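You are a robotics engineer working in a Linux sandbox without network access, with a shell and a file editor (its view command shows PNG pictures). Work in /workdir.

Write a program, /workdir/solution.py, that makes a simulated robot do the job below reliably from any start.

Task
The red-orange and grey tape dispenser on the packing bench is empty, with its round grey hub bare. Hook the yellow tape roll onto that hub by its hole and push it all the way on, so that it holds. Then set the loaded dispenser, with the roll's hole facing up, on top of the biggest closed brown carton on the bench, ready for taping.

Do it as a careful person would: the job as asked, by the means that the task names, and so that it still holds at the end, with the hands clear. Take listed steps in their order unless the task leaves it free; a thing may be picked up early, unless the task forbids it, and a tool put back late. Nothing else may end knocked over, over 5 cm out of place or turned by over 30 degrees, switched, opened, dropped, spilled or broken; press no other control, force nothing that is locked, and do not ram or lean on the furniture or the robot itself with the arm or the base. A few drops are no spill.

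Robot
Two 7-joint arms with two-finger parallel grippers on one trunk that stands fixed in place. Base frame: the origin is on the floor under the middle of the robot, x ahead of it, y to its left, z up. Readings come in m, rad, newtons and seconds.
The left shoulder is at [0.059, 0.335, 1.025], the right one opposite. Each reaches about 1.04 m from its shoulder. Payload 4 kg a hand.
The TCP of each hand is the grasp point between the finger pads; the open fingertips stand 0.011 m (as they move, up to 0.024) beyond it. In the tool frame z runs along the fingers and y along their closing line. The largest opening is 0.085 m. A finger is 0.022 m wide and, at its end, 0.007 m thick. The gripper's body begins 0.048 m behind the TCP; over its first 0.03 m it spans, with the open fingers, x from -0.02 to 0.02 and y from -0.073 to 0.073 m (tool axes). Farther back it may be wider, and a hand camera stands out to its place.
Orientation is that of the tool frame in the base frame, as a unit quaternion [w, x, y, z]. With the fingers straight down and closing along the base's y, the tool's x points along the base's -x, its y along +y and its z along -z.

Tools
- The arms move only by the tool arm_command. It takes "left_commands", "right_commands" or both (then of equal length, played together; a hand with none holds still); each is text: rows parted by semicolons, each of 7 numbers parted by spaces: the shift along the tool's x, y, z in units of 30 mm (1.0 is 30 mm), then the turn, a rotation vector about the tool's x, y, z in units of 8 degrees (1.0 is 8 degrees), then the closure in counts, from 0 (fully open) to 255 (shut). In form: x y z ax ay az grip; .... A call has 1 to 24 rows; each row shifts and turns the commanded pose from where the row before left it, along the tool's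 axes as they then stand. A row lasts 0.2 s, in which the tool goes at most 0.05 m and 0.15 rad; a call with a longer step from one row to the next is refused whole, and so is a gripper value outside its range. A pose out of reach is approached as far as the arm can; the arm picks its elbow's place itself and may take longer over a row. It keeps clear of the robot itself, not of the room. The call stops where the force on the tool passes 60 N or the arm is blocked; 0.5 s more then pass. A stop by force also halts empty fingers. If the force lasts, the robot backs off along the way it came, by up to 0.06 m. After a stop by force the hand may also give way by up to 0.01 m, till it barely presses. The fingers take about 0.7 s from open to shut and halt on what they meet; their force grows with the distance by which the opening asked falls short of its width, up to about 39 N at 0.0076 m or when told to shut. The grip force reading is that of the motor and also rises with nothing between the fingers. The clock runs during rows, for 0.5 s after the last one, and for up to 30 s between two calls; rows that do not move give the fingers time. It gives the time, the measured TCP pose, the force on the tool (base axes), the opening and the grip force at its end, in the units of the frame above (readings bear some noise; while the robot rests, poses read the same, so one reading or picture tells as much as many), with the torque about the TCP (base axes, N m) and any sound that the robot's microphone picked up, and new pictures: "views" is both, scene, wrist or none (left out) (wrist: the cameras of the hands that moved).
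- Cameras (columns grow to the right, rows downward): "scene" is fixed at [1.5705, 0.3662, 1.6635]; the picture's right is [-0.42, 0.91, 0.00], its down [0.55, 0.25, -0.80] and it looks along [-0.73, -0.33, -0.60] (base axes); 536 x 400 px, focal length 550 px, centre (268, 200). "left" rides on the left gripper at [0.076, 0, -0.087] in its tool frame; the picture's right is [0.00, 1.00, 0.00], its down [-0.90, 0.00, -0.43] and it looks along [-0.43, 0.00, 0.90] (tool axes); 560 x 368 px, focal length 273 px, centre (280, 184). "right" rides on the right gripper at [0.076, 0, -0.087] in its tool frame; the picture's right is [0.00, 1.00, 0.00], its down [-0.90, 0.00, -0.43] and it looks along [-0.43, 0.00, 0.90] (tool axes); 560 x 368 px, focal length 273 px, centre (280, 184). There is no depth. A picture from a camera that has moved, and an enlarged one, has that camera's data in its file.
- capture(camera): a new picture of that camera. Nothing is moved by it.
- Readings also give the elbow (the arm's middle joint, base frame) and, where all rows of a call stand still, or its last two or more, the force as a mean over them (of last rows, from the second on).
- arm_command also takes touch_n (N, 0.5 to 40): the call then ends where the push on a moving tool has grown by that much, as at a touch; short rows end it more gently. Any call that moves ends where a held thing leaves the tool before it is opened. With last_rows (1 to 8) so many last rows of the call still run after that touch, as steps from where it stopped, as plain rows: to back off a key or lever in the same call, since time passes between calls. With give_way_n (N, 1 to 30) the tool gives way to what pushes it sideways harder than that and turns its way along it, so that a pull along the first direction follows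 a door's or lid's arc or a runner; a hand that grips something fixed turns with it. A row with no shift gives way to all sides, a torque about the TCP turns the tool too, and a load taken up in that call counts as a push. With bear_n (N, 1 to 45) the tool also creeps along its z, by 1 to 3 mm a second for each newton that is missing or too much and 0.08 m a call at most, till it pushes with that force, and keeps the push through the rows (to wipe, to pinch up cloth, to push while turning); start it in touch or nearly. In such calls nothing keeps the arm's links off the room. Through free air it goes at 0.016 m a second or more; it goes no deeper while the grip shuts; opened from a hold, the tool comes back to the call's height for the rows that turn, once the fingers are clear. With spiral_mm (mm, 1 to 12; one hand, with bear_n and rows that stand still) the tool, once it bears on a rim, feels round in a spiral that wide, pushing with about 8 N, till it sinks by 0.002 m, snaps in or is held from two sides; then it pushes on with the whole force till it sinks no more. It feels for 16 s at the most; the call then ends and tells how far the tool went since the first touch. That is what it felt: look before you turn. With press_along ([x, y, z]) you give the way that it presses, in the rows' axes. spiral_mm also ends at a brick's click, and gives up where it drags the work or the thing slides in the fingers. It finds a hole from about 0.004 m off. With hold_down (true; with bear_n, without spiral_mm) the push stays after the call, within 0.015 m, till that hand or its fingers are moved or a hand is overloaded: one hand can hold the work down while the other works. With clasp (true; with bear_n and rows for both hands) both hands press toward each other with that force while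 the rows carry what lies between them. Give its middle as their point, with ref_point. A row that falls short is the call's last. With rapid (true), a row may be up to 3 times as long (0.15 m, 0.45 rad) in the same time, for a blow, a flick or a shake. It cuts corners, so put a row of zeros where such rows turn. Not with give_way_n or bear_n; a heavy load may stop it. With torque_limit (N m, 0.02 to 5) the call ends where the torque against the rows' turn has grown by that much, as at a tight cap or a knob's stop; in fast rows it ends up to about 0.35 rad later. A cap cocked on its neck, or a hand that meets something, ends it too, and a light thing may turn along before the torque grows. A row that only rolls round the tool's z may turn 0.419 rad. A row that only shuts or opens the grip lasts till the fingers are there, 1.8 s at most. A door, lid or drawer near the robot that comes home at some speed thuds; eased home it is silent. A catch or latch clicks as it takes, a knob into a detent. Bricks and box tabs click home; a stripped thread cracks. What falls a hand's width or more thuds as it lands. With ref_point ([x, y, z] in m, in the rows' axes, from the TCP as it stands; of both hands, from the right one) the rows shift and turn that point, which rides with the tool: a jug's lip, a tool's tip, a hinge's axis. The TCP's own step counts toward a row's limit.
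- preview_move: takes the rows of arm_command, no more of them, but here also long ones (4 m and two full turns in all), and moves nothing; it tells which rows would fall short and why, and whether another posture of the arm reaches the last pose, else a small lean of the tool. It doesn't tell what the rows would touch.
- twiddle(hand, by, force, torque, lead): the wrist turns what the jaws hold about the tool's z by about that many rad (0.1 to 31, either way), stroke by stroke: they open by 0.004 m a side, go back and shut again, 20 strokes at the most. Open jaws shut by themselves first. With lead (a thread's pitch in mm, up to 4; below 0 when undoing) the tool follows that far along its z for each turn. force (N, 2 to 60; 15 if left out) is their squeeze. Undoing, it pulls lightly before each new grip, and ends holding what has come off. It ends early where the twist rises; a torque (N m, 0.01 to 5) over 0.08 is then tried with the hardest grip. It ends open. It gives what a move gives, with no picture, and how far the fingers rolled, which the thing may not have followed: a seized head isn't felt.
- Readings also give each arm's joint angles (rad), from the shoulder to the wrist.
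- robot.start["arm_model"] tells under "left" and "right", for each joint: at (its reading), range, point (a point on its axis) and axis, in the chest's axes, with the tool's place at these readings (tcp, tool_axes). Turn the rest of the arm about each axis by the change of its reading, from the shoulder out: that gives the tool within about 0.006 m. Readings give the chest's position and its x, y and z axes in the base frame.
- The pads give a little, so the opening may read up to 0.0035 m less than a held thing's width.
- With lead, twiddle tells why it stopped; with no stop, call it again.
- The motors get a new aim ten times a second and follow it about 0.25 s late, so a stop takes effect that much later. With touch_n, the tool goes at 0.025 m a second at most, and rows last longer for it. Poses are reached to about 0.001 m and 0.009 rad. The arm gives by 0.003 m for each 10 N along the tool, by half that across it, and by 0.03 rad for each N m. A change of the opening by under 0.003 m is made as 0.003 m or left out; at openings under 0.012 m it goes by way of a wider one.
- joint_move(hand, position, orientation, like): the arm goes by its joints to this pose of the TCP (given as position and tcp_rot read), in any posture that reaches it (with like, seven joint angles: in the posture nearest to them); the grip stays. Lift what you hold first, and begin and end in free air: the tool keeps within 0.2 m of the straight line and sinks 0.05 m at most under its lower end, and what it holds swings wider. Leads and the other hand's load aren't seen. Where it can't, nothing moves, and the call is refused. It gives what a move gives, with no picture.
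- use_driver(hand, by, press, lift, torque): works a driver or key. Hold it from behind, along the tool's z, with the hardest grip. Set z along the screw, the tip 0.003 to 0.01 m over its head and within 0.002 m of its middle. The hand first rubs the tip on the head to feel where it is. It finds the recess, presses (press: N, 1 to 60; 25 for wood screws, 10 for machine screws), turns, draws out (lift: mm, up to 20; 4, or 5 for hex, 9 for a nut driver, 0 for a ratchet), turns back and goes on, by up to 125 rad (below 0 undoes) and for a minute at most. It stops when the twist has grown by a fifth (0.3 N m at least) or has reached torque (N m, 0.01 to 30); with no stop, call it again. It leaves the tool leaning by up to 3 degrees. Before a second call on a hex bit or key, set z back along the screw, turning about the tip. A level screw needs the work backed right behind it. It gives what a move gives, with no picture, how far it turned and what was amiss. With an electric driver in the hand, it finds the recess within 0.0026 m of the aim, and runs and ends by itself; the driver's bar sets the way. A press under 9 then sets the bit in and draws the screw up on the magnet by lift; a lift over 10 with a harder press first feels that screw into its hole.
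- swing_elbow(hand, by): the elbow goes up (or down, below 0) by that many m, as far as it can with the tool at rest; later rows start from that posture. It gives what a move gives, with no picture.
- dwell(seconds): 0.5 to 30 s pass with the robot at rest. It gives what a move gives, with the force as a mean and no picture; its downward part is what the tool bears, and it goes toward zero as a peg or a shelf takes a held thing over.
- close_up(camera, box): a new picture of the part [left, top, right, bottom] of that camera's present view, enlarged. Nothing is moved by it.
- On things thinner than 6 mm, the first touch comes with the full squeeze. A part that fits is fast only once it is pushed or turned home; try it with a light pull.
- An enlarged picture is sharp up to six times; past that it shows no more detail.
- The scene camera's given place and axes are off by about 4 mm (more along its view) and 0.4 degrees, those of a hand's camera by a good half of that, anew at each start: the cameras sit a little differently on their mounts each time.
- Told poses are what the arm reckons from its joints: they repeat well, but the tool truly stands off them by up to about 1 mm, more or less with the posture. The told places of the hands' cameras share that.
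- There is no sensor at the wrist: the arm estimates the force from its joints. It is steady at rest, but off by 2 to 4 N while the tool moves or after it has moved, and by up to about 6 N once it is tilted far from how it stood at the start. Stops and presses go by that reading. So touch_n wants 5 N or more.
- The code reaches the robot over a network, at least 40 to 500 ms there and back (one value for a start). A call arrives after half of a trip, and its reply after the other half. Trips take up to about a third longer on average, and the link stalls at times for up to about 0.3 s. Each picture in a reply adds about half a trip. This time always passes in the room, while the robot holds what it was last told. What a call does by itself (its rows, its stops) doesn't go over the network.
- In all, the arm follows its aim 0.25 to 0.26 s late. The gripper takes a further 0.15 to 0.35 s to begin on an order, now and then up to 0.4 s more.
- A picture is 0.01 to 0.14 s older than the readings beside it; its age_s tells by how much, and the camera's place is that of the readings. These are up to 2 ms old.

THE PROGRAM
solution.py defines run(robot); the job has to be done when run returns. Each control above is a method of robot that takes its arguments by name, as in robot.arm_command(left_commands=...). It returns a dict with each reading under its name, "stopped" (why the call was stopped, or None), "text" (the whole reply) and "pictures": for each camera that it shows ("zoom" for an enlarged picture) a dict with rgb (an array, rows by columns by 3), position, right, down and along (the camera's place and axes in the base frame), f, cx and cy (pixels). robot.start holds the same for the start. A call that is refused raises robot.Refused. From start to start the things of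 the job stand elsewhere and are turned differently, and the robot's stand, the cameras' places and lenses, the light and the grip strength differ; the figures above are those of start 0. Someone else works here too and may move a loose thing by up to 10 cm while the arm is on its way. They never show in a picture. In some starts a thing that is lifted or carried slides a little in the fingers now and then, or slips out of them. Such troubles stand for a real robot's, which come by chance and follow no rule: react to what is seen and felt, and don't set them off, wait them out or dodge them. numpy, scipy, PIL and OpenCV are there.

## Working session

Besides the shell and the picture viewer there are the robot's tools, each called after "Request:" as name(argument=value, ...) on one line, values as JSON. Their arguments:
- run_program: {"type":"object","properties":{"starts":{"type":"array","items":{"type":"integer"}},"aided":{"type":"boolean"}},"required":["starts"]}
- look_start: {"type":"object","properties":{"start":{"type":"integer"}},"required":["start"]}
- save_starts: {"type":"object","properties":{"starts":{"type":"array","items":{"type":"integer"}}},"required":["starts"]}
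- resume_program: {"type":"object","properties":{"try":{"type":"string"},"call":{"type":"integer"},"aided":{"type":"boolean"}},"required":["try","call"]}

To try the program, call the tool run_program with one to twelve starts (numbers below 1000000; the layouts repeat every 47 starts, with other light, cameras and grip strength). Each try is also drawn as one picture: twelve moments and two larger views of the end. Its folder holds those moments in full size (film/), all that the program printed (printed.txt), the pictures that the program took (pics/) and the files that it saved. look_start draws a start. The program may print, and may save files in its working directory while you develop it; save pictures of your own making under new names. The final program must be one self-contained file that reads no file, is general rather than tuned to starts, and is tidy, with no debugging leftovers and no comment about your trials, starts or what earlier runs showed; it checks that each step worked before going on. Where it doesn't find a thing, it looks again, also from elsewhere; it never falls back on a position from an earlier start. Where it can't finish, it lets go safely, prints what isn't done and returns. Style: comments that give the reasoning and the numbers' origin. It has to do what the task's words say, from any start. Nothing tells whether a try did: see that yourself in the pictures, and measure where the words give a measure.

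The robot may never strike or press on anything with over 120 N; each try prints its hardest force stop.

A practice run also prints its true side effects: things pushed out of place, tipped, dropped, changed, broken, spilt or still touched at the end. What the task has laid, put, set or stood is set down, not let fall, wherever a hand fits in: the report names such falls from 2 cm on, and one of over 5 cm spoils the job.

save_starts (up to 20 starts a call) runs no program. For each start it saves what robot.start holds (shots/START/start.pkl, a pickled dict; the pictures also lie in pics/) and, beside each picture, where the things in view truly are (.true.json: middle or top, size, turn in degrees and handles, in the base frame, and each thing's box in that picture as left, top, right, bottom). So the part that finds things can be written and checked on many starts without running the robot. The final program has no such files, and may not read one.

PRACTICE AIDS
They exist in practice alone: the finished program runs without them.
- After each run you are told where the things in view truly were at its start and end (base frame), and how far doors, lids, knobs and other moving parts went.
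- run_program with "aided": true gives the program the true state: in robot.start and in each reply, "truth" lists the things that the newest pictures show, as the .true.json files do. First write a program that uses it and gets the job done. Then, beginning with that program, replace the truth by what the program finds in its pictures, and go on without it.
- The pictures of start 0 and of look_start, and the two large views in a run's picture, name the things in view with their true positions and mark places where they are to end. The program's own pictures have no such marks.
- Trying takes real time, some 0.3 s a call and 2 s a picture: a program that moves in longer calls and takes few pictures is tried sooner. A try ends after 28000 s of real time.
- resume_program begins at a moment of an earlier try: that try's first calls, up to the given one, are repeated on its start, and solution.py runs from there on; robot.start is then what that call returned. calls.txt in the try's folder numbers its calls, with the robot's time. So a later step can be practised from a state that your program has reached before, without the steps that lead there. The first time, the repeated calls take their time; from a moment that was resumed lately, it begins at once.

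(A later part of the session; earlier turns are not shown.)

Request:
run_program(starts=[1024,1025,1026,1027,1028,1029,1030,1031,1032,1033,1034,1035], aided=false)

```text
start 1024: the program ran to its end; ended at 132 s after 67 calls; force stops 0; side effects: none; picture: runs/040_start1024/film.png
truly, at the start (base frame, m): dispenser hub middle [0.725, -0.001, 0.743], turned to -0.0 degrees (shut 0.0, open 360.0); tape dispenser middle [0.704, 0.002, 0.749], turned 113.0 degrees; big carton middle [0.968, -0.109, 0.775], turned -6.0 degrees
truly, at the end (base frame, m): dispenser hub middle [0.978, -0.122, 0.873], turned to -1.3 degrees (shut 0.0, open 360.0); tape dispenser middle [0.961, -0.109, 0.879], turned 88.0 degrees; big carton middle [0.968, -0.109, 0.775], turned -6.0 degrees; packing carton front flap middle [0.92, 0.515, 0.87], turned to 6.0 degrees (shut -90.0, open 60.0)
truly, parts that move: dispenser hub turns from 0 (shut) to 360 (open) degrees: -0 at the start, -2.6 to 0.5 on the way, -1.3 at the end; packing carton front flap turns from -90 (shut) to 60 (open) degrees: 6 at the start, 6 to 6 on the way, 6 at the end; packing carton right flap turns from -90 (shut) to 60 (open) degrees: 5 at the start, 5 to 5 on the way, 5 at the end; packing carton left flap turns from -90 (shut) to 60 (open) degrees: 7 at the start, 7 to 7 on the way, 7 at the end; packing carton back flap turns from -90 (shut) to 60 (open) degrees: 4 at the start, 4 to 4 on the way, 4 at the end; sheet end turns from -120 (shut) to 120 (open) degrees: 0 at the start, 0 to 0 on the way, 0 at the end; sheet end turns from -120 (shut) to 120 (open) degrees: 0 at the start, 0 to 0 on the way, 0 at the end; sheet end turns from -120 (shut) to 120 (open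) degrees: 0 at the start, 0 to 0 on the way, 0 at the end
Done: the loaded dispenser stands on the big carton.

start 1025: the program ran to its end; ended at 152 s after 71 calls; force stops 0; side effects: none; picture: runs/040_start1025/film.png
truly, at the start (base frame, m): dispenser hub middle [0.722, 0.041, 0.743], turned to -0.0 degrees (shut 0.0, open 360.0); tape dispenser middle [0.725, 0.02, 0.749], turned -140.0 degrees; big carton middle [0.999, -0.196, 0.775], turned -54.0 degrees; wide tape roll middle [0.77, 0.28, 0.74], turned -90.0 degrees
truly, at the end (base frame, m): dispenser hub middle [0.998, -0.187, 0.873], turned to -7.0 degrees (shut 0.0, open 360.0); tape dispenser middle [0.999, -0.208, 0.879], turned -144.0 degrees; big carton middle [0.999, -0.196, 0.775], turned -54.0 degrees
truly, parts that move: dispenser hub turns from 0 (shut) to 360 (open) degrees: -0 at the start, -7 to -0 on the way, -7 at the end; packing carton front flap turns from -90 (shut) to 60 (open) degrees: 6 at the start, 6 to 6 on the way, 6 at the end; packing carton right flap turns from -90 (shut) to 60 (open) degrees: 5 at the start, 5 to 5 on the way, 5 at the end; packing carton left flap turns from -90 (shut) to 60 (open) degrees: 7 at the start, 7 to 7 on the way, 7 at the end; packing carton back flap turns from -90 (shut) to 60 (open) degrees: 4 at the start, 4 to 4 on the way, 4 at the end; parcel scale tare button slides from 0 (shut) to 2 (open) mm: -0 at the start, -0 to -0 on the way, -0 at the end; sheet end turns from -120 (shut) to 120 (open) degrees: 0 at the start, 0 to 0 on the way, 0 at the end; sheet end turns from -120 (shut) to 120 (open) degrees: 0 at the start, 0 to 0 on the way, 0 at the end
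Done: the loaded dispenser stands on the big carton.

start 1026: the program ran to its end; ended at 148 s after 68 calls; force stops 0; side effects: none; picture: runs/040_start1026/film.png
truly, at the start (base frame, m): dispenser hub middle [0.736, 0.128, 0.743], turned to -0.0 degrees (shut 0.0, open 360.0); tape dispenser middle [0.719, 0.115, 0.749], turned 159.0 degrees; big carton middle [0.723, -0.187, 0.775], turned 63.0 degrees; wide tape roll middle [0.72, 0.28, 0.74], turned -90.0 degrees
truly, at the end (base frame, m): dispenser hub middle [0.739, -0.185, 0.873], turned to -7.4 degrees (shut 0.0, open 360.0); tape dispenser middle [0.719, -0.193, 0.879], turned 143.0 degrees; big carton middle [0.723, -0.187, 0.775], turned 63.0 degrees; wide tape roll middle [0.739, -0.185, 0.873], turned -129.0 degrees; packing carton front flap middle [0.92, 0.465, 0.87], turned to 6.0 degrees (shut -90.0, open 60.0)
truly, parts that move: dispenser hub turns from 0 (shut) to 360 (open) degrees: -0 at the start, -8.3 to 0.1 on the way, -7.4 at the end; packing carton front flap turns from -90 (shut) to 60 (open) degrees: 6 at the start, 6 to 6 on the way, 6 at the end; packing carton right flap turns from -90 (shut) to 60 (open) degrees: 5 at the start, 5 to 5 on the way, 5 at the end; packing carton left flap turns from -90 (shut) to 60 (open) degrees: 7 at the start, 7 to 7 on the way, 7 at the end; packing carton back flap turns from -90 (shut) to 60 (open) degrees: 4 at the start, 4 to 4 on the way, 4 at the end; parcel scale tare button slides from 0 (shut) to 2 (open) mm: -0 at the start, -0 to -0 on the way, -0 at the end
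Done: the loaded dispenser stands on the big carton.

start 1027: the program ran to its end; ended at 145 s after 68 calls; force stops 0; side effects: none; picture: runs/040_start1027/film.png
truly, at the start (base frame, m): dispenser hub middle [0.606, -0.09, 0.743], turned to -0.0 degrees (shut 0.0, open 360.0); tape dispenser middle [0.603, -0.069, 0.749], turned 40.0 degrees; big carton middle [0.802, -0.331, 0.775], turned 171.0 degrees
truly, at the end (base frame, m): dispenser hub middle [0.792, -0.344, 0.873], turned to 5.3 degrees (shut 0.0, open 360.0); tape dispenser middle [0.797, -0.324, 0.879], turned 19.0 degrees; big carton middle [0.802, -0.331, 0.775], turned 171.0 degrees; wide tape roll middle [0.792, -0.344, 0.873], turned -139.0 degrees; packing carton front flap middle [0.87, 0.415, 0.87], turned to 6.0 degrees (shut -90.0, open 60.0); packing carton right flap middle [0.93, 0.33, 0.866], turned to 5.0 degrees (shut -90.0, open 60.0); packing carton left flap middle [0.93, 0.5, 0.866], turned to 7.0 degrees (shut -90.0, open 60.0)
truly, parts that move: dispenser hub turns from 0 (shut) to 360 (open) degrees: -0 at the start, -1 to 5.3 on the way, 5.3 at the end; packing carton front flap turns from -90 (shut) to 60 (open) degrees: 6 at the start, 6 to 6 on the way, 6 at the end; packing carton right flap turns from -90 (shut) to 60 (open) degrees: 5 at the start, 5 to 5 on the way, 5 at the end; packing carton left flap turns from -90 (shut) to 60 (open) degrees: 7 at the start, 7 to 7 on the way, 7 at the end; packing carton back flap turns from -90 (shut) to 60 (open) degrees: 4 at the start, 4 to 4 on the way, 4 at the end
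Done: the loaded dispenser stands on the big carton.

start 1028: the program ran to its end; ended at 155 s after 70 calls; force stops 0; side effects: none; picture: runs/040_start1028/film.png
truly, at the start (base frame, m): dispenser hub middle [0.851, 0.009, 0.743], turned to -0.0 degrees (shut 0.0, open 360.0); tape dispenser middle [0.844, 0.029, 0.749], turned 52.0 degrees; big carton middle [0.856, -0.213, 0.775], turned 111.0 degrees
truly, at the end (base frame, m): dispenser hub middle [0.861, -0.228, 0.873], turned to 10.0 degrees (shut 0.0, open 360.0); tape dispenser middle [0.85, -0.209, 0.879], turned 64.0 degrees; big carton middle [0.856, -0.213, 0.775], turned 111.0 degrees; wide tape roll middle [0.861, -0.228, 0.873], turned -98.0 degrees; packing carton front flap middle [0.87, 0.515, 0.87], turned to 6.0 degrees (shut -90.0, open 60.0); packing carton right flap middle [0.93, 0.43, 0.866], turned to 5.0 degrees (shut -90.0, open 60.0)
truly, parts that move: dispenser hub turns from 0 (shut) to 360 (open) degrees: -0 at the start, -0 to 10.5 on the way, 10 at the end; packing carton front flap turns from -90 (shut) to 60 (open) degrees: 6 at the start, 6 to 6 on the way, 6 at the end; packing carton right flap turns from -90 (shut) to 60 (open) degrees: 5 at the start, 5 to 5 on the way, 5 at the end; packing carton back flap turns from -90 (shut) to 60 (open) degrees: 4 at the start, 4 to 4 on the way, 4 at the end; packing carton left flap turns from -90 (shut) to 60 (open) degrees: 7 at the start, 7 to 7 on the way, 7 at the end; sheet end turns from -120 (shut) to 120 (open) degrees: 0 at the start, 0 to 0 on the way, 0 at the end; sheet end turns from -120 (shut) to 120 (open) degrees: 0 at the start, 0 to 0 on the way, 0 at the end; sheet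 end turns from -120 (shut) to 120 (open) degrees: -0 at the start, -0 to -0 on the way, -0 at the end
Done: the loaded dispenser stands on the big carton.

start 1029: the program ran to its end; ended at 138 s after 64 calls; force stops 0; side effects: none; picture: runs/040_start1029/film.png
truly, at the start (base frame, m): dispenser hub middle [0.859, 0.179, 0.743], turned to -0.0 degrees (shut 0.0, open 360.0); tape dispenser middle [0.872, 0.196, 0.749], turned -4.0 degrees; big carton middle [0.883, -0.171, 0.775], turned 50.0 degrees; wide tape roll middle [0.72, 0.33, 0.74], turned -90.0 degrees
truly, at the end (base frame, m): dispenser hub middle [0.871, -0.175, 0.873], turned to 3.4 degrees (shut 0.0, open 360.0); tape dispenser middle [0.886, -0.159, 0.879], turned -11.0 degrees; big carton middle [0.883, -0.171, 0.775], turned 50.0 degrees; wide tape roll middle [0.871, -0.175, 0.873], turned -102.0 degrees; packing carton front flap middle [0.92, 0.515, 0.87], turned to 6.0 degrees (shut -90.0, open 60.0)
truly, parts that move: dispenser hub turns from 0 (shut) to 360 (open) degrees: -0 at the start, -3.8 to 3.4 on the way, 3.4 at the end; packing carton front flap turns from -90 (shut) to 60 (open) degrees: 6 at the start, 6 to 6 on the way, 6 at the end; packing carton right flap turns from -90 (shut) to 60 (open) degrees: 5 at the start, 5 to 5 on the way, 5 at the end; packing carton back flap turns from -90 (shut) to 60 (open) degrees: 4 at the start, 4 to 4 on the way, 4 at the end; packing carton left flap turns from -90 (shut) to 60 (open) degrees: 7 at the start, 7 to 7 on the way, 7 at the end; sheet end turns from -120 (shut) to 120 (open) degrees: 0 at the start, 0 to 0 on the way, 0 at the end; sheet end turns from -120 (shut) to 120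 (open) degrees: 0 at the start, 0 to 0 on the way, 0 at the end; sheet end turns from -120 (shut) to 120 (open) degrees: 0 at the start, 0 to 0 on the way, 0 at the end
Done: the loaded dispenser stands on the big carton.

start 1030: the program ran to its end; ended at 135 s after 68 calls; force stops 0; side effects: none; picture: runs/040_start1030/film.png
truly, at the start (base frame, m): dispenser hub middle [0.797, -0.054, 0.743], turned to -0.0 degrees (shut 0.0, open 360.0); tape dispenser middle [0.817, -0.047, 0.749], turned -38.0 degrees; big carton middle [0.686, -0.257, 0.775], turned -14.0 degrees
truly, at the end (base frame, m): dispenser hub middle [0.672, -0.256, 0.873], turned to -1.2 degrees (shut 0.0, open 360.0); tape dispenser middle [0.694, -0.255, 0.879], turned -53.0 degrees; big carton middle [0.686, -0.257, 0.775], turned -14.0 degrees; wide tape roll middle [0.672, -0.256, 0.873], turned -143.0 degrees; packing carton front flap middle [0.92, 0.465, 0.87], turned to 6.0 degrees (shut -90.0, open 60.0)
truly, parts that move: dispenser hub turns from 0 (shut) to 360 (open) degrees: -0 at the start, -5.5 to 0.7 on the way, -1.2 at the end; packing carton front flap turns from -90 (shut) to 60 (open) degrees: 6 at the start, 6 to 6 on the way, 6 at the end; packing carton right flap turns from -90 (shut) to 60 (open) degrees: 5 at the start, 5 to 5 on the way, 5 at the end; packing carton back flap turns from -90 (shut) to 60 (open) degrees: 4 at the start, 4 to 4 on the way, 4 at the end; packing carton left flap turns from -90 (shut) to 60 (open) degrees: 7 at the start, 7 to 7 on the way, 7 at the end; sheet end turns from -120 (shut) to 120 (open) degrees: 0 at the start, 0 to 0 on the way, 0 at the end
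Done: the loaded dispenser stands on the big carton.

start 1031: the program ran to its end; ended at 180 s after 84 calls; force stops 0; side effects: none; picture: runs/040_start1031/film.png
truly, at the start (base frame, m): dispenser hub middle [0.933, 0.125, 0.743], turned to -0.0 degrees (shut 0.0, open 360.0); tape dispenser middle [0.914, 0.134, 0.749], turned 97.0 degrees; big carton middle [0.806, -0.309, 0.775], turned -3.0 degrees
truly, at the end (base frame, m): dispenser hub middle [0.807, -0.325, 0.873], turned to 2.6 degrees (shut 0.0, open 360.0); tape dispenser middle [0.801, -0.304, 0.879], turned 50.0 degrees; big carton middle [0.806, -0.309, 0.775], turned -3.0 degrees; wide tape roll middle [0.807, -0.325, 0.873], turned -133.0 degrees; packing carton front flap middle [0.92, 0.465, 0.87], turned to 6.0 degrees (shut -90.0, open 60.0)
truly, parts that move: dispenser hub turns from 0 (shut) to 360 (open) degrees: -0 at the start, -1.6 to 4.8 on the way, 2.6 at the end; packing carton front flap turns from -90 (shut) to 60 (open) degrees: 6 at the start, 6 to 6 on the way, 6 at the end; packing carton right flap turns from -90 (shut) to 60 (open) degrees: 5 at the start, 5 to 5 on the way, 5 at the end; packing carton left flap turns from -90 (shut) to 60 (open) degrees: 7 at the start, 7 to 7 on the way, 7 at the end; packing carton back flap turns from -90 (shut) to 60 (open) degrees: 4 at the start, 4 to 4 on the way, 4 at the end; parcel scale tare button slides from 0 (shut) to 2 (open) mm: -0 at the start, -0 to -0 on the way, -0 at the end; sheet end turns from -120 (shut) to 120 (open) degrees: 0 at the start, 0 to 0 on the way, 0 at the end; sheet end turns from -120 (shut) to 120 (open) degrees: 0 at the start, 0 to 0 on the way,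 0 at the end
Done: the loaded dispenser stands on the big carton.

start 1032: the program ran to its end; ended at 136 s after 63 calls; force stops 0; side effects: none; picture: runs/040_start1032/film.png
truly, at the start (base frame, m): dispenser hub middle [0.703, 0.031, 0.743], turned to -0.0 degrees (shut 0.0, open 360.0); tape dispenser middle [0.719, 0.017, 0.749], turned -97.0 degrees; big carton middle [0.927, -0.239, 0.775], turned 117.0 degrees; wide tape roll middle [0.72, 0.23, 0.74], turned -90.0 degrees
truly, at the end (base frame, m): dispenser hub middle [0.926, -0.228, 0.873], turned to -3.3 degrees (shut 0.0, open 360.0); tape dispenser middle [0.939, -0.245, 0.879], turned -110.0 degrees; big carton middle [0.927, -0.239, 0.775], turned 117.0 degrees; packing carton front flap middle [0.92, 0.415, 0.87], turned to 6.0 degrees (shut -90.0, open 60.0); wide tape roll middle [0.926, -0.228, 0.873], turned -127.0 degrees
truly, parts that move: dispenser hub turns from 0 (shut) to 360 (open) degrees: -0 at the start, -3.3 to 3.3 on the way, -3.3 at the end; packing carton front flap turns from -90 (shut) to 60 (open) degrees: 6 at the start, 6 to 6 on the way, 6 at the end; packing carton right flap turns from -90 (shut) to 60 (open) degrees: 5 at the start, 5 to 5 on the way, 5 at the end; packing carton left flap turns from -90 (shut) to 60 (open) degrees: 7 at the start, 7 to 7 on the way, 7 at the end; packing carton back flap turns from -90 (shut) to 60 (open) degrees: 4 at the start, 4 to 4 on the way, 4 at the end; parcel scale tare button slides from 0 (shut) to 2 (open) mm: -0 at the start, -0 to -0 on the way, -0 at the end; sheet end turns from -120 (shut) to 120 (open) degrees: 0 at the start, 0 to 0 on the way, 0 at the end; sheet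 end turns from -120 (shut) to 120 (open) degrees: 0 at the start, 0 to 0 on the way, 0 at the end
Done: the loaded dispenser stands on the big carton.

start 1033: the program ran to its end; ended at 142 s after 68 calls; force stops 0; side effects: none; picture: runs/040_start1033/film.png
truly, at the start (base frame, m): dispenser hub middle [0.738, 0.053, 0.743], turned to -0.0 degrees (shut 0.0, open 360.0); tape dispenser middle [0.735, 0.032, 0.749], turned -154.0 degrees; big carton middle [0.77, -0.203, 0.775], turned -161.0 degrees; wide tape roll middle [0.72, 0.28, 0.74], turned -90.0 degrees
truly, at the end (base frame, m): dispenser hub middle [0.781, -0.195, 0.873], turned to -0.6 degrees (shut 0.0, open 360.0); tape dispenser middle [0.773, -0.215, 0.879], turned -168.0 degrees; big carton middle [0.77, -0.203, 0.775], turned -161.0 degrees; wide tape roll middle [0.781, -0.195, 0.873], turned -121.0 degrees; packing carton front flap middle [0.92, 0.465, 0.87], turned to 6.0 degrees (shut -90.0, open 60.0)
truly, parts that move: dispenser hub turns from 0 (shut) to 360 (open) degrees: -0 at the start, -1.2 to 5.2 on the way, -0.6 at the end; packing carton front flap turns from -90 (shut) to 60 (open) degrees: 6 at the start, 6 to 6 on the way, 6 at the end; packing carton right flap turns from -90 (shut) to 60 (open) degrees: 5 at the start, 5 to 5 on the way, 5 at the end; packing carton left flap turns from -90 (shut) to 60 (open) degrees: 7 at the start, 7 to 7 on the way, 7 at the end; packing carton back flap turns from -90 (shut) to 60 (open) degrees: 4 at the start, 4 to 4 on the way, 4 at the end; parcel scale tare button slides from 0 (shut) to 2 (open) mm: -0 at the start, -0 to -0 on the way, -0 at the end
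Done: the loaded dispenser stands on the big carton.

start 1034: the program ran to its end; ended at 135 s after 64 calls; force stops 0; side effects: none; picture: runs/040_start1034/film.png
truly, at the start (base frame, m): dispenser hub middle [0.86, 0.073, 0.743], turned to -0.0 degrees (shut 0.0, open 360.0); tape dispenser middle [0.852, 0.053, 0.749], turned -169.0 degrees; big carton middle [0.838, -0.158, 0.775], turned -161.0 degrees
truly, at the end (base frame, m): dispenser hub middle [0.854, -0.153, 0.873], turned to -3.4 degrees (shut 0.0, open 360.0); tape dispenser middle [0.84, -0.169, 0.879], turned 171.0 degrees; big carton middle [0.838, -0.158, 0.775], turned -161.0 degrees; wide tape roll middle [0.854, -0.153, 0.873], turned -120.0 degrees; packing carton front flap middle [0.92, 0.415, 0.87], turned to 6.0 degrees (shut -90.0, open 60.0)
truly, parts that move: dispenser hub turns from 0 (shut) to 360 (open) degrees: -0 at the start, -3.4 to -0 on the way, -3.4 at the end; packing carton front flap turns from -90 (shut) to 60 (open) degrees: 6 at the start, 6 to 6 on the way, 6 at the end; packing carton right flap turns from -90 (shut) to 60 (open) degrees: 5 at the start, 5 to 5 on the way, 5 at the end; packing carton left flap turns from -90 (shut) to 60 (open) degrees: 7 at the start, 7 to 7 on the way, 7 at the end; packing carton back flap turns from -90 (shut) to 60 (open) degrees: 4 at the start, 4 to 4 on the way, 4 at the end; parcel scale tare button slides from 0 (shut) to 2 (open) mm: -0 at the start, -0 to -0 on the way, -0 at the end
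Done: the loaded dispenser stands on the big carton.

start 1035: the program ran to its end; ended at 141 s after 64 calls; force stops 0; side effects: none; picture: runs/040_start1035/film.png
truly, at the start (base frame, m): dispenser hub middle [0.922, -0.001, 0.743], turned to -0.0 degrees (shut 0.0, open 360.0); tape dispenser middle [0.929, 0.019, 0.749], turned 14.0 degrees; big carton middle [0.68, -0.18, 0.775], turned 8.0 degrees; wide tape roll middle [0.72, 0.28, 0.74], turned -90.0 degrees
truly, at the end (base frame, m): dispenser hub middle [0.672, -0.193, 0.873], turned to -2.3 degrees (shut 0.0, open 360.0); tape dispenser middle [0.674, -0.172, 0.879], turned 28.0 degrees; big carton middle [0.68, -0.18, 0.775], turned 8.0 degrees; wide tape roll middle [0.672, -0.193, 0.873], turned -107.0 degrees; packing carton front flap middle [0.92, 0.465, 0.87], turned to 6.0 degrees (shut -90.0, open 60.0)
truly, parts that move: dispenser hub turns from 0 (shut) to 360 (open) degrees: -0 at the start, -4.7 to 0.3 on the way, -2.3 at the end; packing carton front flap turns from -90 (shut) to 60 (open) degrees: 6 at the start, 6 to 6 on the way, 6 at the end; packing carton right flap turns from -90 (shut) to 60 (open) degrees: 5 at the start, 5 to 5 on the way, 5 at the end; packing carton back flap turns from -90 (shut) to 60 (open) degrees: 4 at the start, 4 to 4 on the way, 4 at the end; packing carton left flap turns from -90 (shut) to 60 (open) degrees: 7 at the start, 7 to 7 on the way, 7 at the end; sheet end turns from -120 (shut) to 120 (open) degrees: 0 at the start, 0 to 0 on the way, 0 at the end; sheet end turns from -120 (shut) to 120 (open) degrees: 0 at the start, 0 to 0 on the way, 0 at the end; sheet end turns from -120 (shut) to 120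 (open) degrees: 0 at the start, 0 to 0 on the way, 0 at the end
Done: the loaded dispenser stands on the big carton.
```

```bash
cd /workdir && sed -n 420,860p solution.py
```

```text
            poses.append(flat_pose(*GRID[i, j], level, self.yaws[scores[:, i, j].argmax()]))
            best[np.linalg.norm(GRID - GRID[i, j], axis=2) < 0.06] = 0
        return poses

    def edges(self, view, frame, others, window):
        """The outline that is not screened: colours, points, normals and where its edges lie.

        The last is a distance along the normal in pixels; NaN where there is no edge, and
        infinite where the picture doesn't show the point.
        """
        edges = [e for e in self.outline(at(np.linalg.inv(frame), view.eye)) if len(e[1])]
        colours = np.concatenate([[e[0]] * len(e[1]) for e in edges])
        points, tangents, inward = (np.vstack([e[k] for e in edges]) for k in (1, 2, 3))
        seen = ~view.screened(at(frame, points), self.solids(frame) + list(others))
        shown = view.shows(at(frame, points))[seen]
        if shown.sum() < 30:
            return None
        colours, points, tangents, inward = (a[seen] for a in (colours, points, tangents, inward))
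        pixels = view.pixels(at(frame, points))
        along = unit(view.pixels(at(frame, points + 1e-3 * tangents)) - pixels)
        normals = along[:, ::-1] * [1, -1]
        toward = view.pixels(at(frame, points + 1e-3 * inward)) - pixels
        normals *= np.where(np.sum(toward * normals, axis=1) < 0, -1, 1)[:, None]

        # The picture's gradient says where an edge lies; the step in colour, whether it is ours.
        offsets = np.arange(-window - 2, window + 2.01, 0.5)
        line = pixels[:, None] + offsets[:, None] * normals[:, None]
        rgb = sample(view.rgb, line)
        strength = np.linalg.norm(rgb[:, 5:-3] - rgb[:, 3:-5], axis=2)
        for colour in set(colours) - {"any"}:
            rows = colours == colour
            value = sample(view.maps[colour], line[rows])
            step = (value[:, 8:] - value[:, :-8]) / (0.2 if "light" in colour else 0.5)
            strength[rows] *= np.clip(step, 0, 1) ** 2
        offsets = offsets[4:-4]
        best = np.argmax(np.sqrt(strength) * (1 - 0.5 * (offsets / window) ** 2), axis=1)
        rows, best = np.arange(len(best)), np.clip(best, 1, len(offsets) - 2)
        near = strength[rows[:, None], best[:, None] + [-1, 0, 1]]
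        curve = np.minimum(near[:, 0] - 2 * near[:, 1] + near[:, 2], -1e-6)
        off = offsets[best] + np.clip(0.25 * (near[:, 0] - near[:, 2]) / curve, -0.5, 0.5)
        off[near[:, 1] < 2.5] = np.nan                         # no more than the picture's grain
        return colours, points, normals, np.where(shown, off, np.inf)

    def fit(self, view, frame, others=(), freedom=SLIDING, within=0.012, whole=False):
        """Moves a pose, at first up to `within` off, till the outline lies on the picture's edges.

        Returns the pose and its support: the share of the visible outline that lies on an edge.
        With `whole`, what lies outside the picture counts against it, and no colour may be wholly
        hidden: a part of another thing may look like a part of this one.
        """
        scale = view.picture["f"] / np.linalg.norm(at(frame, UP * 0.05) - view.eye)   # px per m
        size = np.array([1, 1, 1, 15, 15, 15])[freedom] * 1e-3   # steps that move a rim by 1 mm
        for window in np.geomspace(max(within * scale, 4.0), 3.0, 7):
            found = self.edges(view, frame, others, window)
            if found is None:
                return frame, 0.0
            points, normals, off = (a[np.isfinite(found[3])] for a in found[1:])
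            pixels = view.pixels(at(frame, points))
            slopes = np.stack([np.sum((view.pixels(at(nudged(frame, np.eye(6)[k] * s), points))
                                       - pixels) * normals, axis=1)
                               for k, s in zip(freedom, size)], axis=1)
            step = np.zeros(len(freedom))
            for spread in np.geomspace(window, max(window / 5, 0.7), 6):
                weighted = slopes.T * (1 + ((off - slopes @ step) / spread) ** 2) ** -2   # robust
                step = np.linalg.solve(weighted @ slopes + 0.05 * np.eye(len(step)), weighted @ off)
            change = np.zeros(6)
            change[freedom] = step * size
            frame = nudged(frame, change)
        found = self.edges(view, frame, others, 4.0)
        if found is None:
            return frame, 0.0
        colours, off = (a[whole | ~np.isinf(found[3])] for a in (found[0], found[3]))
        on_edge = np.abs(off) < max(1.5, self.rough * scale)
        # A colour that is missing altogether rules the thing out: a lone roll is no dispenser.
        groups = [on_edge[colours == edge[0]] for edge in self.outline(UP) if edge[0] != "any"]
        shares = [2 * group.sum() / max(len(group), 15) for group in groups
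                  if whole or len(group) >= 15]
        return frame, min(shares + [on_edge.mean()])

    def refit(self, view, frame, others, freedom, within):
        """The better of a wide and a narrow fit: a wide one may be led astray by other edges."""
        fits = [self.fit(view, frame, others, freedom, reach) for reach in (within / 3, within)]
        return max(fits, key=lambda found: found[1])

    def best_fit(self, view, guesses, others):
        fits = [self.fit(view, guess, others, within=0.015, whole=True) for guess in guesses]
        return max(fits, key=lambda found: found[1], default=(None, 0.0))

    def find(self, view, level, others=(), guesses=()):
        """The best fit on a level, from a search of the whole bench and from other guesses."""
        return self.best_fit(view, self.search(view, level, others) + list(guesses), others)

    def find_again(self, view, before, others):
        """The fit at an earlier pose, unless one within MOVED of that is clearly better."""
        here = self.refit(view, before, others, SLIDING, 0.02)
        there = self.best_fit(view, self.search(view, level_of(before), others, before), others)
        return there if there[1] > here[1] + 0.1 else here


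class LoadedDispenser(Thing):
    def fit(self, view, frame, *arguments, **options):
        """A roll that lies beside something red has much the same outline, but no hub in its hole.

        With the hub there, 40 % or more of the hole is grey; without it, next to none.
        """
        frame, support = super().fit(view, frame, *arguments, **options)
        hole = at(frame, np.c_[HUB_PATCH, np.full(len(HUB_PATCH), HUB_TOP)])
        grey = sample(view.maps["grey"], view.pixels(hole)[None]).sum()
        return frame, support if grey > 0.2 * view.shows(hole).sum() else 0.0


WALL_PATCH = patch(WALL[0][:2], WALL[1][:2])
TAPE_PATCH = annulus(ROLL_CORE + 0.002, ROLL_OUTER - 0.002)
HUB_PATCH = annulus(0, HUB_OUTER)
CARTON_PATCH = patch(-CARTON[:2] / 2, CARTON[:2] / 2)
ROLL_DEPTH = 0.025                            # a firm hold; leaves 35 mm of the hole for the hub
HUB_DEPTH = HUB_TOP - HUB_SPOKES - 0.004      # keeps a fingertip in the hub off its spokes

ROLL = Thing("roll", roll_solids, roll_outline,
             [("yellow", ROLL_HEIGHT, TAPE_PATCH, 1.0), ("yellow", ROLL_HEIGHT, HUB_PATCH, -1.0)],
             [0.0], (ROLL_HOLE, ROLL_OUTER, ROLL_HEIGHT, ROLL_DEPTH))
BARE = Thing("dispenser", bare_solids, bare_outline,
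             [("red", 0.068, WALL_PATCH, 0.45), ("red", 0.04, WALL_PATCH, 0.15),
              ("grey", HUB_TOP, HUB_PATCH, 0.4),
              ("grey", 0.068, patch((0.062, 0.025), (0.082, 0.06)), 0.1),
              ("wood", 0.068, WALL_PATCH, -0.4), ("grey", 0.068, WALL_PATCH, -0.4)],
             ALL_ROUND)
LOADED = LoadedDispenser("loaded dispenser", loaded_solids, loaded_outline,
                         [("red", 0.068, WALL_PATCH, 0.4),
                          ("yellow", SEAT + ROLL_HEIGHT, TAPE_PATCH, 0.5),
                          ("grey", HUB_TOP, HUB_PATCH, 0.2), ("yellow", HUB_TOP, HUB_PATCH, -0.5)],
                         ALL_ROUND, (HUB_INNER, ROLL_OUTER, HUB_TOP, HUB_DEPTH))
BIG_CARTON = Thing("big carton", carton_solids, carton_outline,
                   [("brown", CARTON[2], CARTON_PATCH, 0.5), ("brown", 0.0, CARTON_PATCH, 0.5),
                    ("wood", CARTON[2], CARTON_PATCH, -0.5)], ALL_ROUND[ALL_ROUND < np.pi],
                   rough=0.003)

HUB = Thing("hub", bare_solids, lambda eye: hub_edges())
# The frame swings freely about the hub while that is held, so it tells nothing about the hold.
IN_HAND = {ROLL: ROLL,
           LOADED: Thing("roll on the hub", loaded_solids, lambda eye: tape_edges(eye, SEAT))}


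class Clutter:
    """Whatever else stands on the bench, taken to be as tall as the open carton's flaps."""
    TOP = BENCH + 0.2

    def __init__(self, views, known):
        bare, other, floor = np.zeros((3,) + GRID.shape[:2], bool)
        for view in views:
            seen = view.from_above(view.open & (1 - silhouette(view.picture, known)), BENCH) > 0
            wood, grey = (view.from_above(view.maps[c], BENCH) > 0.5 for c in ("wood", "grey"))
            bare |= seen & wood
            floor |= seen & grey
            other |= seen & ~wood & ~grey
        under_known = np.any([s.distance(on_plane(BENCH + 0.01)) < 0.04 for s in known], axis=0)
        self.to_clutter = self.distances(other & ~bare & ~floor & ~under_known)
        self.to_bench_edge = self.distances(~bare & ~under_known)

    @staticmethod
    def distances(cells):
        """Each cell's distance from the marked ones, less specks and lines under 2 cm wide."""
        cells = cv2.morphologyEx(cells.astype(np.uint8), cv2.MORPH_OPEN, np.ones((5, 5)))
        return cv2.distanceTransform(1 - cells, cv2.DIST_L2, 5) * CELL

    @staticmethod
    def cells(points):
        index = np.rint((points[..., :2] - GRID[0, 0]) / CELL).astype(int)
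        return tuple(np.clip(index, 0, np.array(GRID.shape[:2]) - 1).T)

    def distance(self, points):
        return np.hypot(self.to_clutter[self.cells(points)], np.maximum(points[:, 2] - self.TOP, 0))

    def bare_radius(self, spot):
        """How far round a spot the bench top goes on with nothing unknown on it."""
        return self.to_bench_edge[self.cells(spot)]


# ---- The arms ------------------------------------------------------------------------------
WRIST = 0.3095                # from the wrist's centre to the TCP, by robot.start["arm_model"]
REACH = 0.72                  # shoulder to wrist: 0.735 with the elbow straight, less a reserve
ELBOW_UP = [0.0, 0.4, 0.0, 1.6, 0.0, 0.5, 0.0]    # leaves every joint far from its limits
TOUCH = 7.0                   # clear of the force reading's own error of up to 4 N


class Setback(Exception):
    """A step did not work. The job goes on from a fresh look at the bench."""


class Load:
    """What a hand holds: the thing, the tool's pose in its frame, and where it was taken from."""

    def __init__(self, thing, hold, origin, width):
        self.thing, self.hold, self.origin, self.width = thing, hold, origin, width

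    def frame(self, tool):
        return tool @ np.linalg.inv(self.hold)

    def solids(self, tool):
        return self.thing.solids(self.frame(tool))

    def levelled(self, tool, position):
        """The tool pose that has the thing upright at a position, turned as it is at `tool`."""
        return flat_pose(*position, yaw_of(self.frame(tool))) @ self.hold


class Arm:
    def __init__(self, robot, hand):
        self.robot, self.hand = robot, hand
        side = 1 if hand == "left" else -1
        self.shoulder = np.array([0.059, 0.335 * side, 1.025])
        # Out of the other arm's way, with the camera on the middle of the bench.
        self.rest = pose([0.57, 0.36 * side, 1.08], tool_rotation(-18 * DEG * side, 49 * DEG))
        self.opening, self.load, self.heard_snap = OPEN, None, False
        self.camera_shift = 0.0               # puts the camera's given place right, along its view
        self.read(robot.start)
        self.aim = self.tool                  # rows count from the commanded pose

    def read(self, reply):
        w, x, y, z = reply[self.hand + "_tcp_rot"]
        rotation = Rotation.from_quat([x, y, z, w]).as_matrix()
        self.tool = pose(reply[self.hand + "_position"], rotation)
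        self.width = reply[self.hand + "_width"]
        self.heard_snap |= any("heard" in line and ("snap" in line or "click" in line)
                               for line in reply["text"].splitlines())
        if self.load and (self.width < self.load.width / 2 or "left the tool" in reply["text"]):
            name, self.load, self.aim = self.load.thing.name, None, self.tool
            raise Setback(f"the {name} slipped out of the fingers")

    def stretch(self, tool):
        return np.linalg.norm(at(tool, -WRIST * UP) - self.shoulder)

    def within_reach(self, tool, thing=None):
        """A tool pose, drawn in toward the shoulder as far as the arm and its load require.

        The shoulder's motor stalls under the loaded dispenser about 0.92 m out at the height of
        the bench, and somewhat farther out where the arm stands higher.
        """
        out = (tool[:3, 3] - self.shoulder) * [1, 1, 0]
        excess = max(1.1 * (self.stretch(tool) - REACH), 0)
        if thing is LOADED:
            excess = max(excess, np.linalg.norm(out) - 0.88 - 0.3 * (tool[2, 3] - BENCH))
        return shifted(tool, -unit(out) * excess)

    def heading_to(self, frame):
        return np.arctan2(frame[1, 3] - self.shoulder[1], frame[0, 3] - self.shoulder[0])

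    def unfold(self):
        """Goes to the rest pose by the joints, which also gives the arm a good posture."""
        x, y, z, w = Rotation.from_matrix(self.rest[:3, :3]).as_quat().tolist()
        try:
            self.read(self.robot.joint_move(hand=self.hand, position=self.rest[:3, 3].tolist(),
                                            orientation=[w, x, y, z], like=ELBOW_UP))
            self.aim = self.tool
        except self.robot.Refused:
            self.go(self.rest)

    def play(self, rows, **options):
        """Plays rows of shifts and turns. Tells whether they ended at a touch that was awaited."""
        closure = int(round(255 * (1 - self.opening / OPEN)))
        for first in range(0, len(rows), 24):
            text = "; ".join(" ".join(f"{value:.4f}" for value in row) + f" {closure}"
                             for row in rows[first:first + 24])
            reply = self.robot.arm_command(**{self.hand + "_commands": text}, **options)
            self.read(reply)
            stopped = reply["stopped"] or ""
            if stopped or "out of reach" in reply["text"]:
                self.aim = self.tool
            if stopped and options:
                return True
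            if stopped:
                raise Setback(f"the {self.hand} arm {stopped}")
        return False

    def go(self, goal, step=0.04, **options):
        """Moves the tool in a straight line, by at most `step` and 0.12 rad in a row."""
        start, shift = self.aim[:3, :3], goal[:3, 3] - self.aim[:3, 3]
        twist = Rotation.from_matrix(start.T @ goal[:3, :3]).as_rotvec()
        length = max(np.linalg.norm(shift) / step, np.linalg.norm(twist) / 0.12)
        if length < 0.005:
            return False
        count, self.aim = int(np.ceil(length)), goal
        rows = [np.r_[shift @ start @ turn(twist * k / count) / 0.03, twist / (8 * DEG)] / count
                for k in range(count)]
        touched = self.play(rows, **options)
        if not touched and np.linalg.norm(self.tool[:3, 3] - goal[:3, 3]) > 0.004:
            self.aim = self.tool              # more than the servo's 1 mm: the reckoning is off
        return touched

    def settle(self):
        """Lets the last millimetre of a move die away, and reckons on from where the tool is."""
        self.read(self.robot.dwell(seconds=0.5))
        self.aim = self.tool

    def feel(self, goal, step=0.003):
        """Moves slowly and stops at a touch, so that the 0.25 s lag adds only a few newtons."""
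        return self.go(goal, step, touch_n=TOUCH)

    def feel_for_hole(self):
        """Bears down lightly and spirals out till the load sinks, or at most 5 mm."""
        self.play(np.zeros((2, 6)), bear_n=8, spiral_mm=5, press_along=(-self.tool[2, :3]).tolist())
        self.aim = self.tool

    def press(self, touching, force):
        """Pushes straight down with a force, from a pose that just touches, and eases off again.

        The leaning arm gives by 1.1 mm a newton upward and by 0.4 of that away from the robot. So
        the stroke slants back toward the robot: a plumb one would shove the work along the bench.
        """
        give = 0.0011 * (UP + 0.4 * unit(touching[:3, 2] * [1, 1, 0]))
        self.go(shifted(touching, 3 * give))                  # each stop leaves the lean a bit off
        if force > 40:                                        # the most that touch_n takes
            self.go(shifted(touching, (40 - force) * give), 0.005)
        self.go(shifted(self.aim, -60 * give), 0.003, touch_n=min(force, 40))

    def jaws(self, opening):
        if opening != self.opening:
            self.opening, self.load = opening, None
            self.play(np.zeros((1, 6)))


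# ---- Choosing how to stand -----------------------------------------------------------------
# The hand leans away from the robot: that carries it farther than the arm reaches with the fingers
# straight down. Past 55 degrees its body would meet the roll.
LEANS = np.arange(20, 56, 5) * DEG
PLAY = 0.022                  # jaws wider than the wall: 11 mm a side covers any error of sight


def pinches(thing):
    """The ways to pinch a thing's ring wall: the tool's pose in its frame, and the width."""
    inner, outer, top, room = thing.ring
    for lean in LEANS:
        depth = min(room, 0.030 * np.cos(lean))               # 30 mm of the 37 mm long pad
        span = 2 * FINGER_HALF_WIDTH * np.cos(lean) + depth * np.tan(lean)   # of pad under the rim
        width = outer - np.sqrt(inner ** 2 - (span / 2) ** 2)  # the inner pad is a chord
        back = tip_beyond(width) * np.sin(lean) - depth * np.tan(lean) / 2   # centres that chord
        for side in (-1, 1):
            tcp = [-back, side * (outer - width / 2), top - depth + tip_below(width, lean)]
            yield pose(tcp, tool_rotation(0, lean)), width


def pushes():
    """The ways to set both open fingertips on the roll's face, one on each side of the hole."""
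    for lean in LEANS:
        back = tip_beyond(OPEN) * np.sin(lean) - FINGER_HALF_WIDTH * np.cos(lean)
        yield pose([-back, 0, ROLL_HEIGHT + tip_below(OPEN, lean)], tool_rotation(0, lean))


def stance(arm, frame, hold, opening, solids, clutter, thing=None, leeway=0.0):
    """The easiest turn of a hold about a frame's axis, as (effort, tool pose).

    The hand has to clear the solids, and the arm to reach there and HOVER above it, or to within
    `leeway` of that. Each term of the effort is 1 where it begins to be awkward; an impossible
    stance has infinite effort.
    """
    points, best = points_of(hand_solids(np.eye(4), opening)), (np.inf, None)
    solids = [solid for solid in solids                       # rings on the axis are to be touched
              if isinstance(solid, Box) or apart(solid.frame, frame) > 0.02]
    for yaw in ALL_ROUND:
        tool = frame @ flat_pose(0, 0, 0, yaw) @ hold
        heading = np.arctan2(tool[0, 1], -tool[1, 1])         # square to the closing line
        swing = np.angle(np.exp(1j * (heading - arm.heading_to(frame))))
        lean = np.arccos(np.clip(-tool[2, 2], -1, 1))
        stretch = max(arm.stretch(tool), arm.stretch(raised(tool, HOVER)))
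        if abs(swing) > 60 * DEG or stretch > REACH + leeway or abs(tool[2, 1]) > 0.5:
            continue
        effort = ((swing / (35 * DEG)) ** 2 + ((lean - 25 * DEG) / (20 * DEG)) ** 2
                  + (max(stretch - 0.66, 0) / 0.045) ** 2
                  + (apart(arm.within_reach(tool, thing), tool) / 0.015) ** 2)
        if effort < best[0]:
            placed = at(tool, points)
            room = min(gap(placed, solids), placed[:, 2].min() - BENCH)
            effort += (max(0.022 - room, 0) / 0.008) ** 2 + 4 * (gap(placed, [clutter]) < 0.01)
            if room > 0.005 and effort < best[0]:
                best = effort, tool
    return best


# ---- The job -------------------------------------------------------------------------------
SEEN = 0.5                    # right fits have a support of 0.55 to 0.95, wrong ones under 0.45
MARGIN = 0.018                # kept between a moving hand or load and everything else
THREADED = HUB_TOP + ROLL_DEPTH - ROLL_HEIGHT     # a held roll's height as a finger meets the hub
OFF_MIDDLE = 0.025            # the carton's top is 78 mm wide to each side, the roll 58 mm
ROUNDS = 8                    # of looking and working; the job needs two where nothing goes wrong

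Way = collections.namedtuple("Way", "effort arm hold width tool")


def solids_of(where, but=None):
    return [solid for thing, frame in where.items() if thing is not but
            for solid in thing.solids(frame)]


def most_agreed(sightings, expected):
    """Of the (pose, support) that several views gave, the one that the views bear out best.

    One camera can hardly tell a thing on the carton from one farther off on the bench, so the
    poses at which the thing is expected count for half a sighting.
    """
    def votes(sighting):
        return sighting[1] + sum(support for frame, support in voters
                                 if np.linalg.norm((frame - sighting[0])[:3, 3]) < 0.04)

    voters = [s for s in sightings if s[0] is not None] + [(frame, 0.4) for frame in expected]
    return max((s for s in sightings if s[1] > SEEN), key=votes, default=(None,))[0]


class Job:
    def __init__(self, robot):
        self.robot = robot
        self.arms = [Arm(robot, "left"), Arm(robot, "right")]
        self.wood = {camera: wood_colour(picture)
                     for camera, picture in robot.start["pictures"].items()}
        self.where = {}                       # the poses of the things that no hand holds
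        self.clutter = None
        self.steps = {self.thread_roll: "hook the roll onto the hub",
                      self.push_home: "push the roll all the way on",
                      self.deliver: "set the loaded dispenser on the big carton"}
        self.done = set()

    # -- Seeing --
    def view(self, arm=None):
        """A new picture from a hand's camera, or from the scene camera."""
        camera = arm.hand if arm else "scene"
        if arm:
            arm.settle()
        picture = self.robot.capture(camera=camera)["pictures"][camera]
        if self.wood.get(camera) is None:
            self.wood[camera] = wood_colour(picture)
        wood = next((w for w in [self.wood[camera], *self.wood.values()] if w is not None), None)
        if wood is None:
            raise Setback("the bench top isn't in sight")
        if arm is None:
            return View(picture, wood)
        return View(camera_moved(picture, arm.camera_shift * np.array(picture["along"])), wood,
                    finger_solids(arm.tool, arm.width))

    def lookouts(self):
        """Views of the bench: from the three cameras' usual places, then from elsewhere."""
        yield [self.view()] + [self.view(arm) for arm in self.arms]
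        for forward, inward, lean in ((0.22, 0.2, 40), (0.0, 0.3, 20), (0.15, -0.05, 30)):
```

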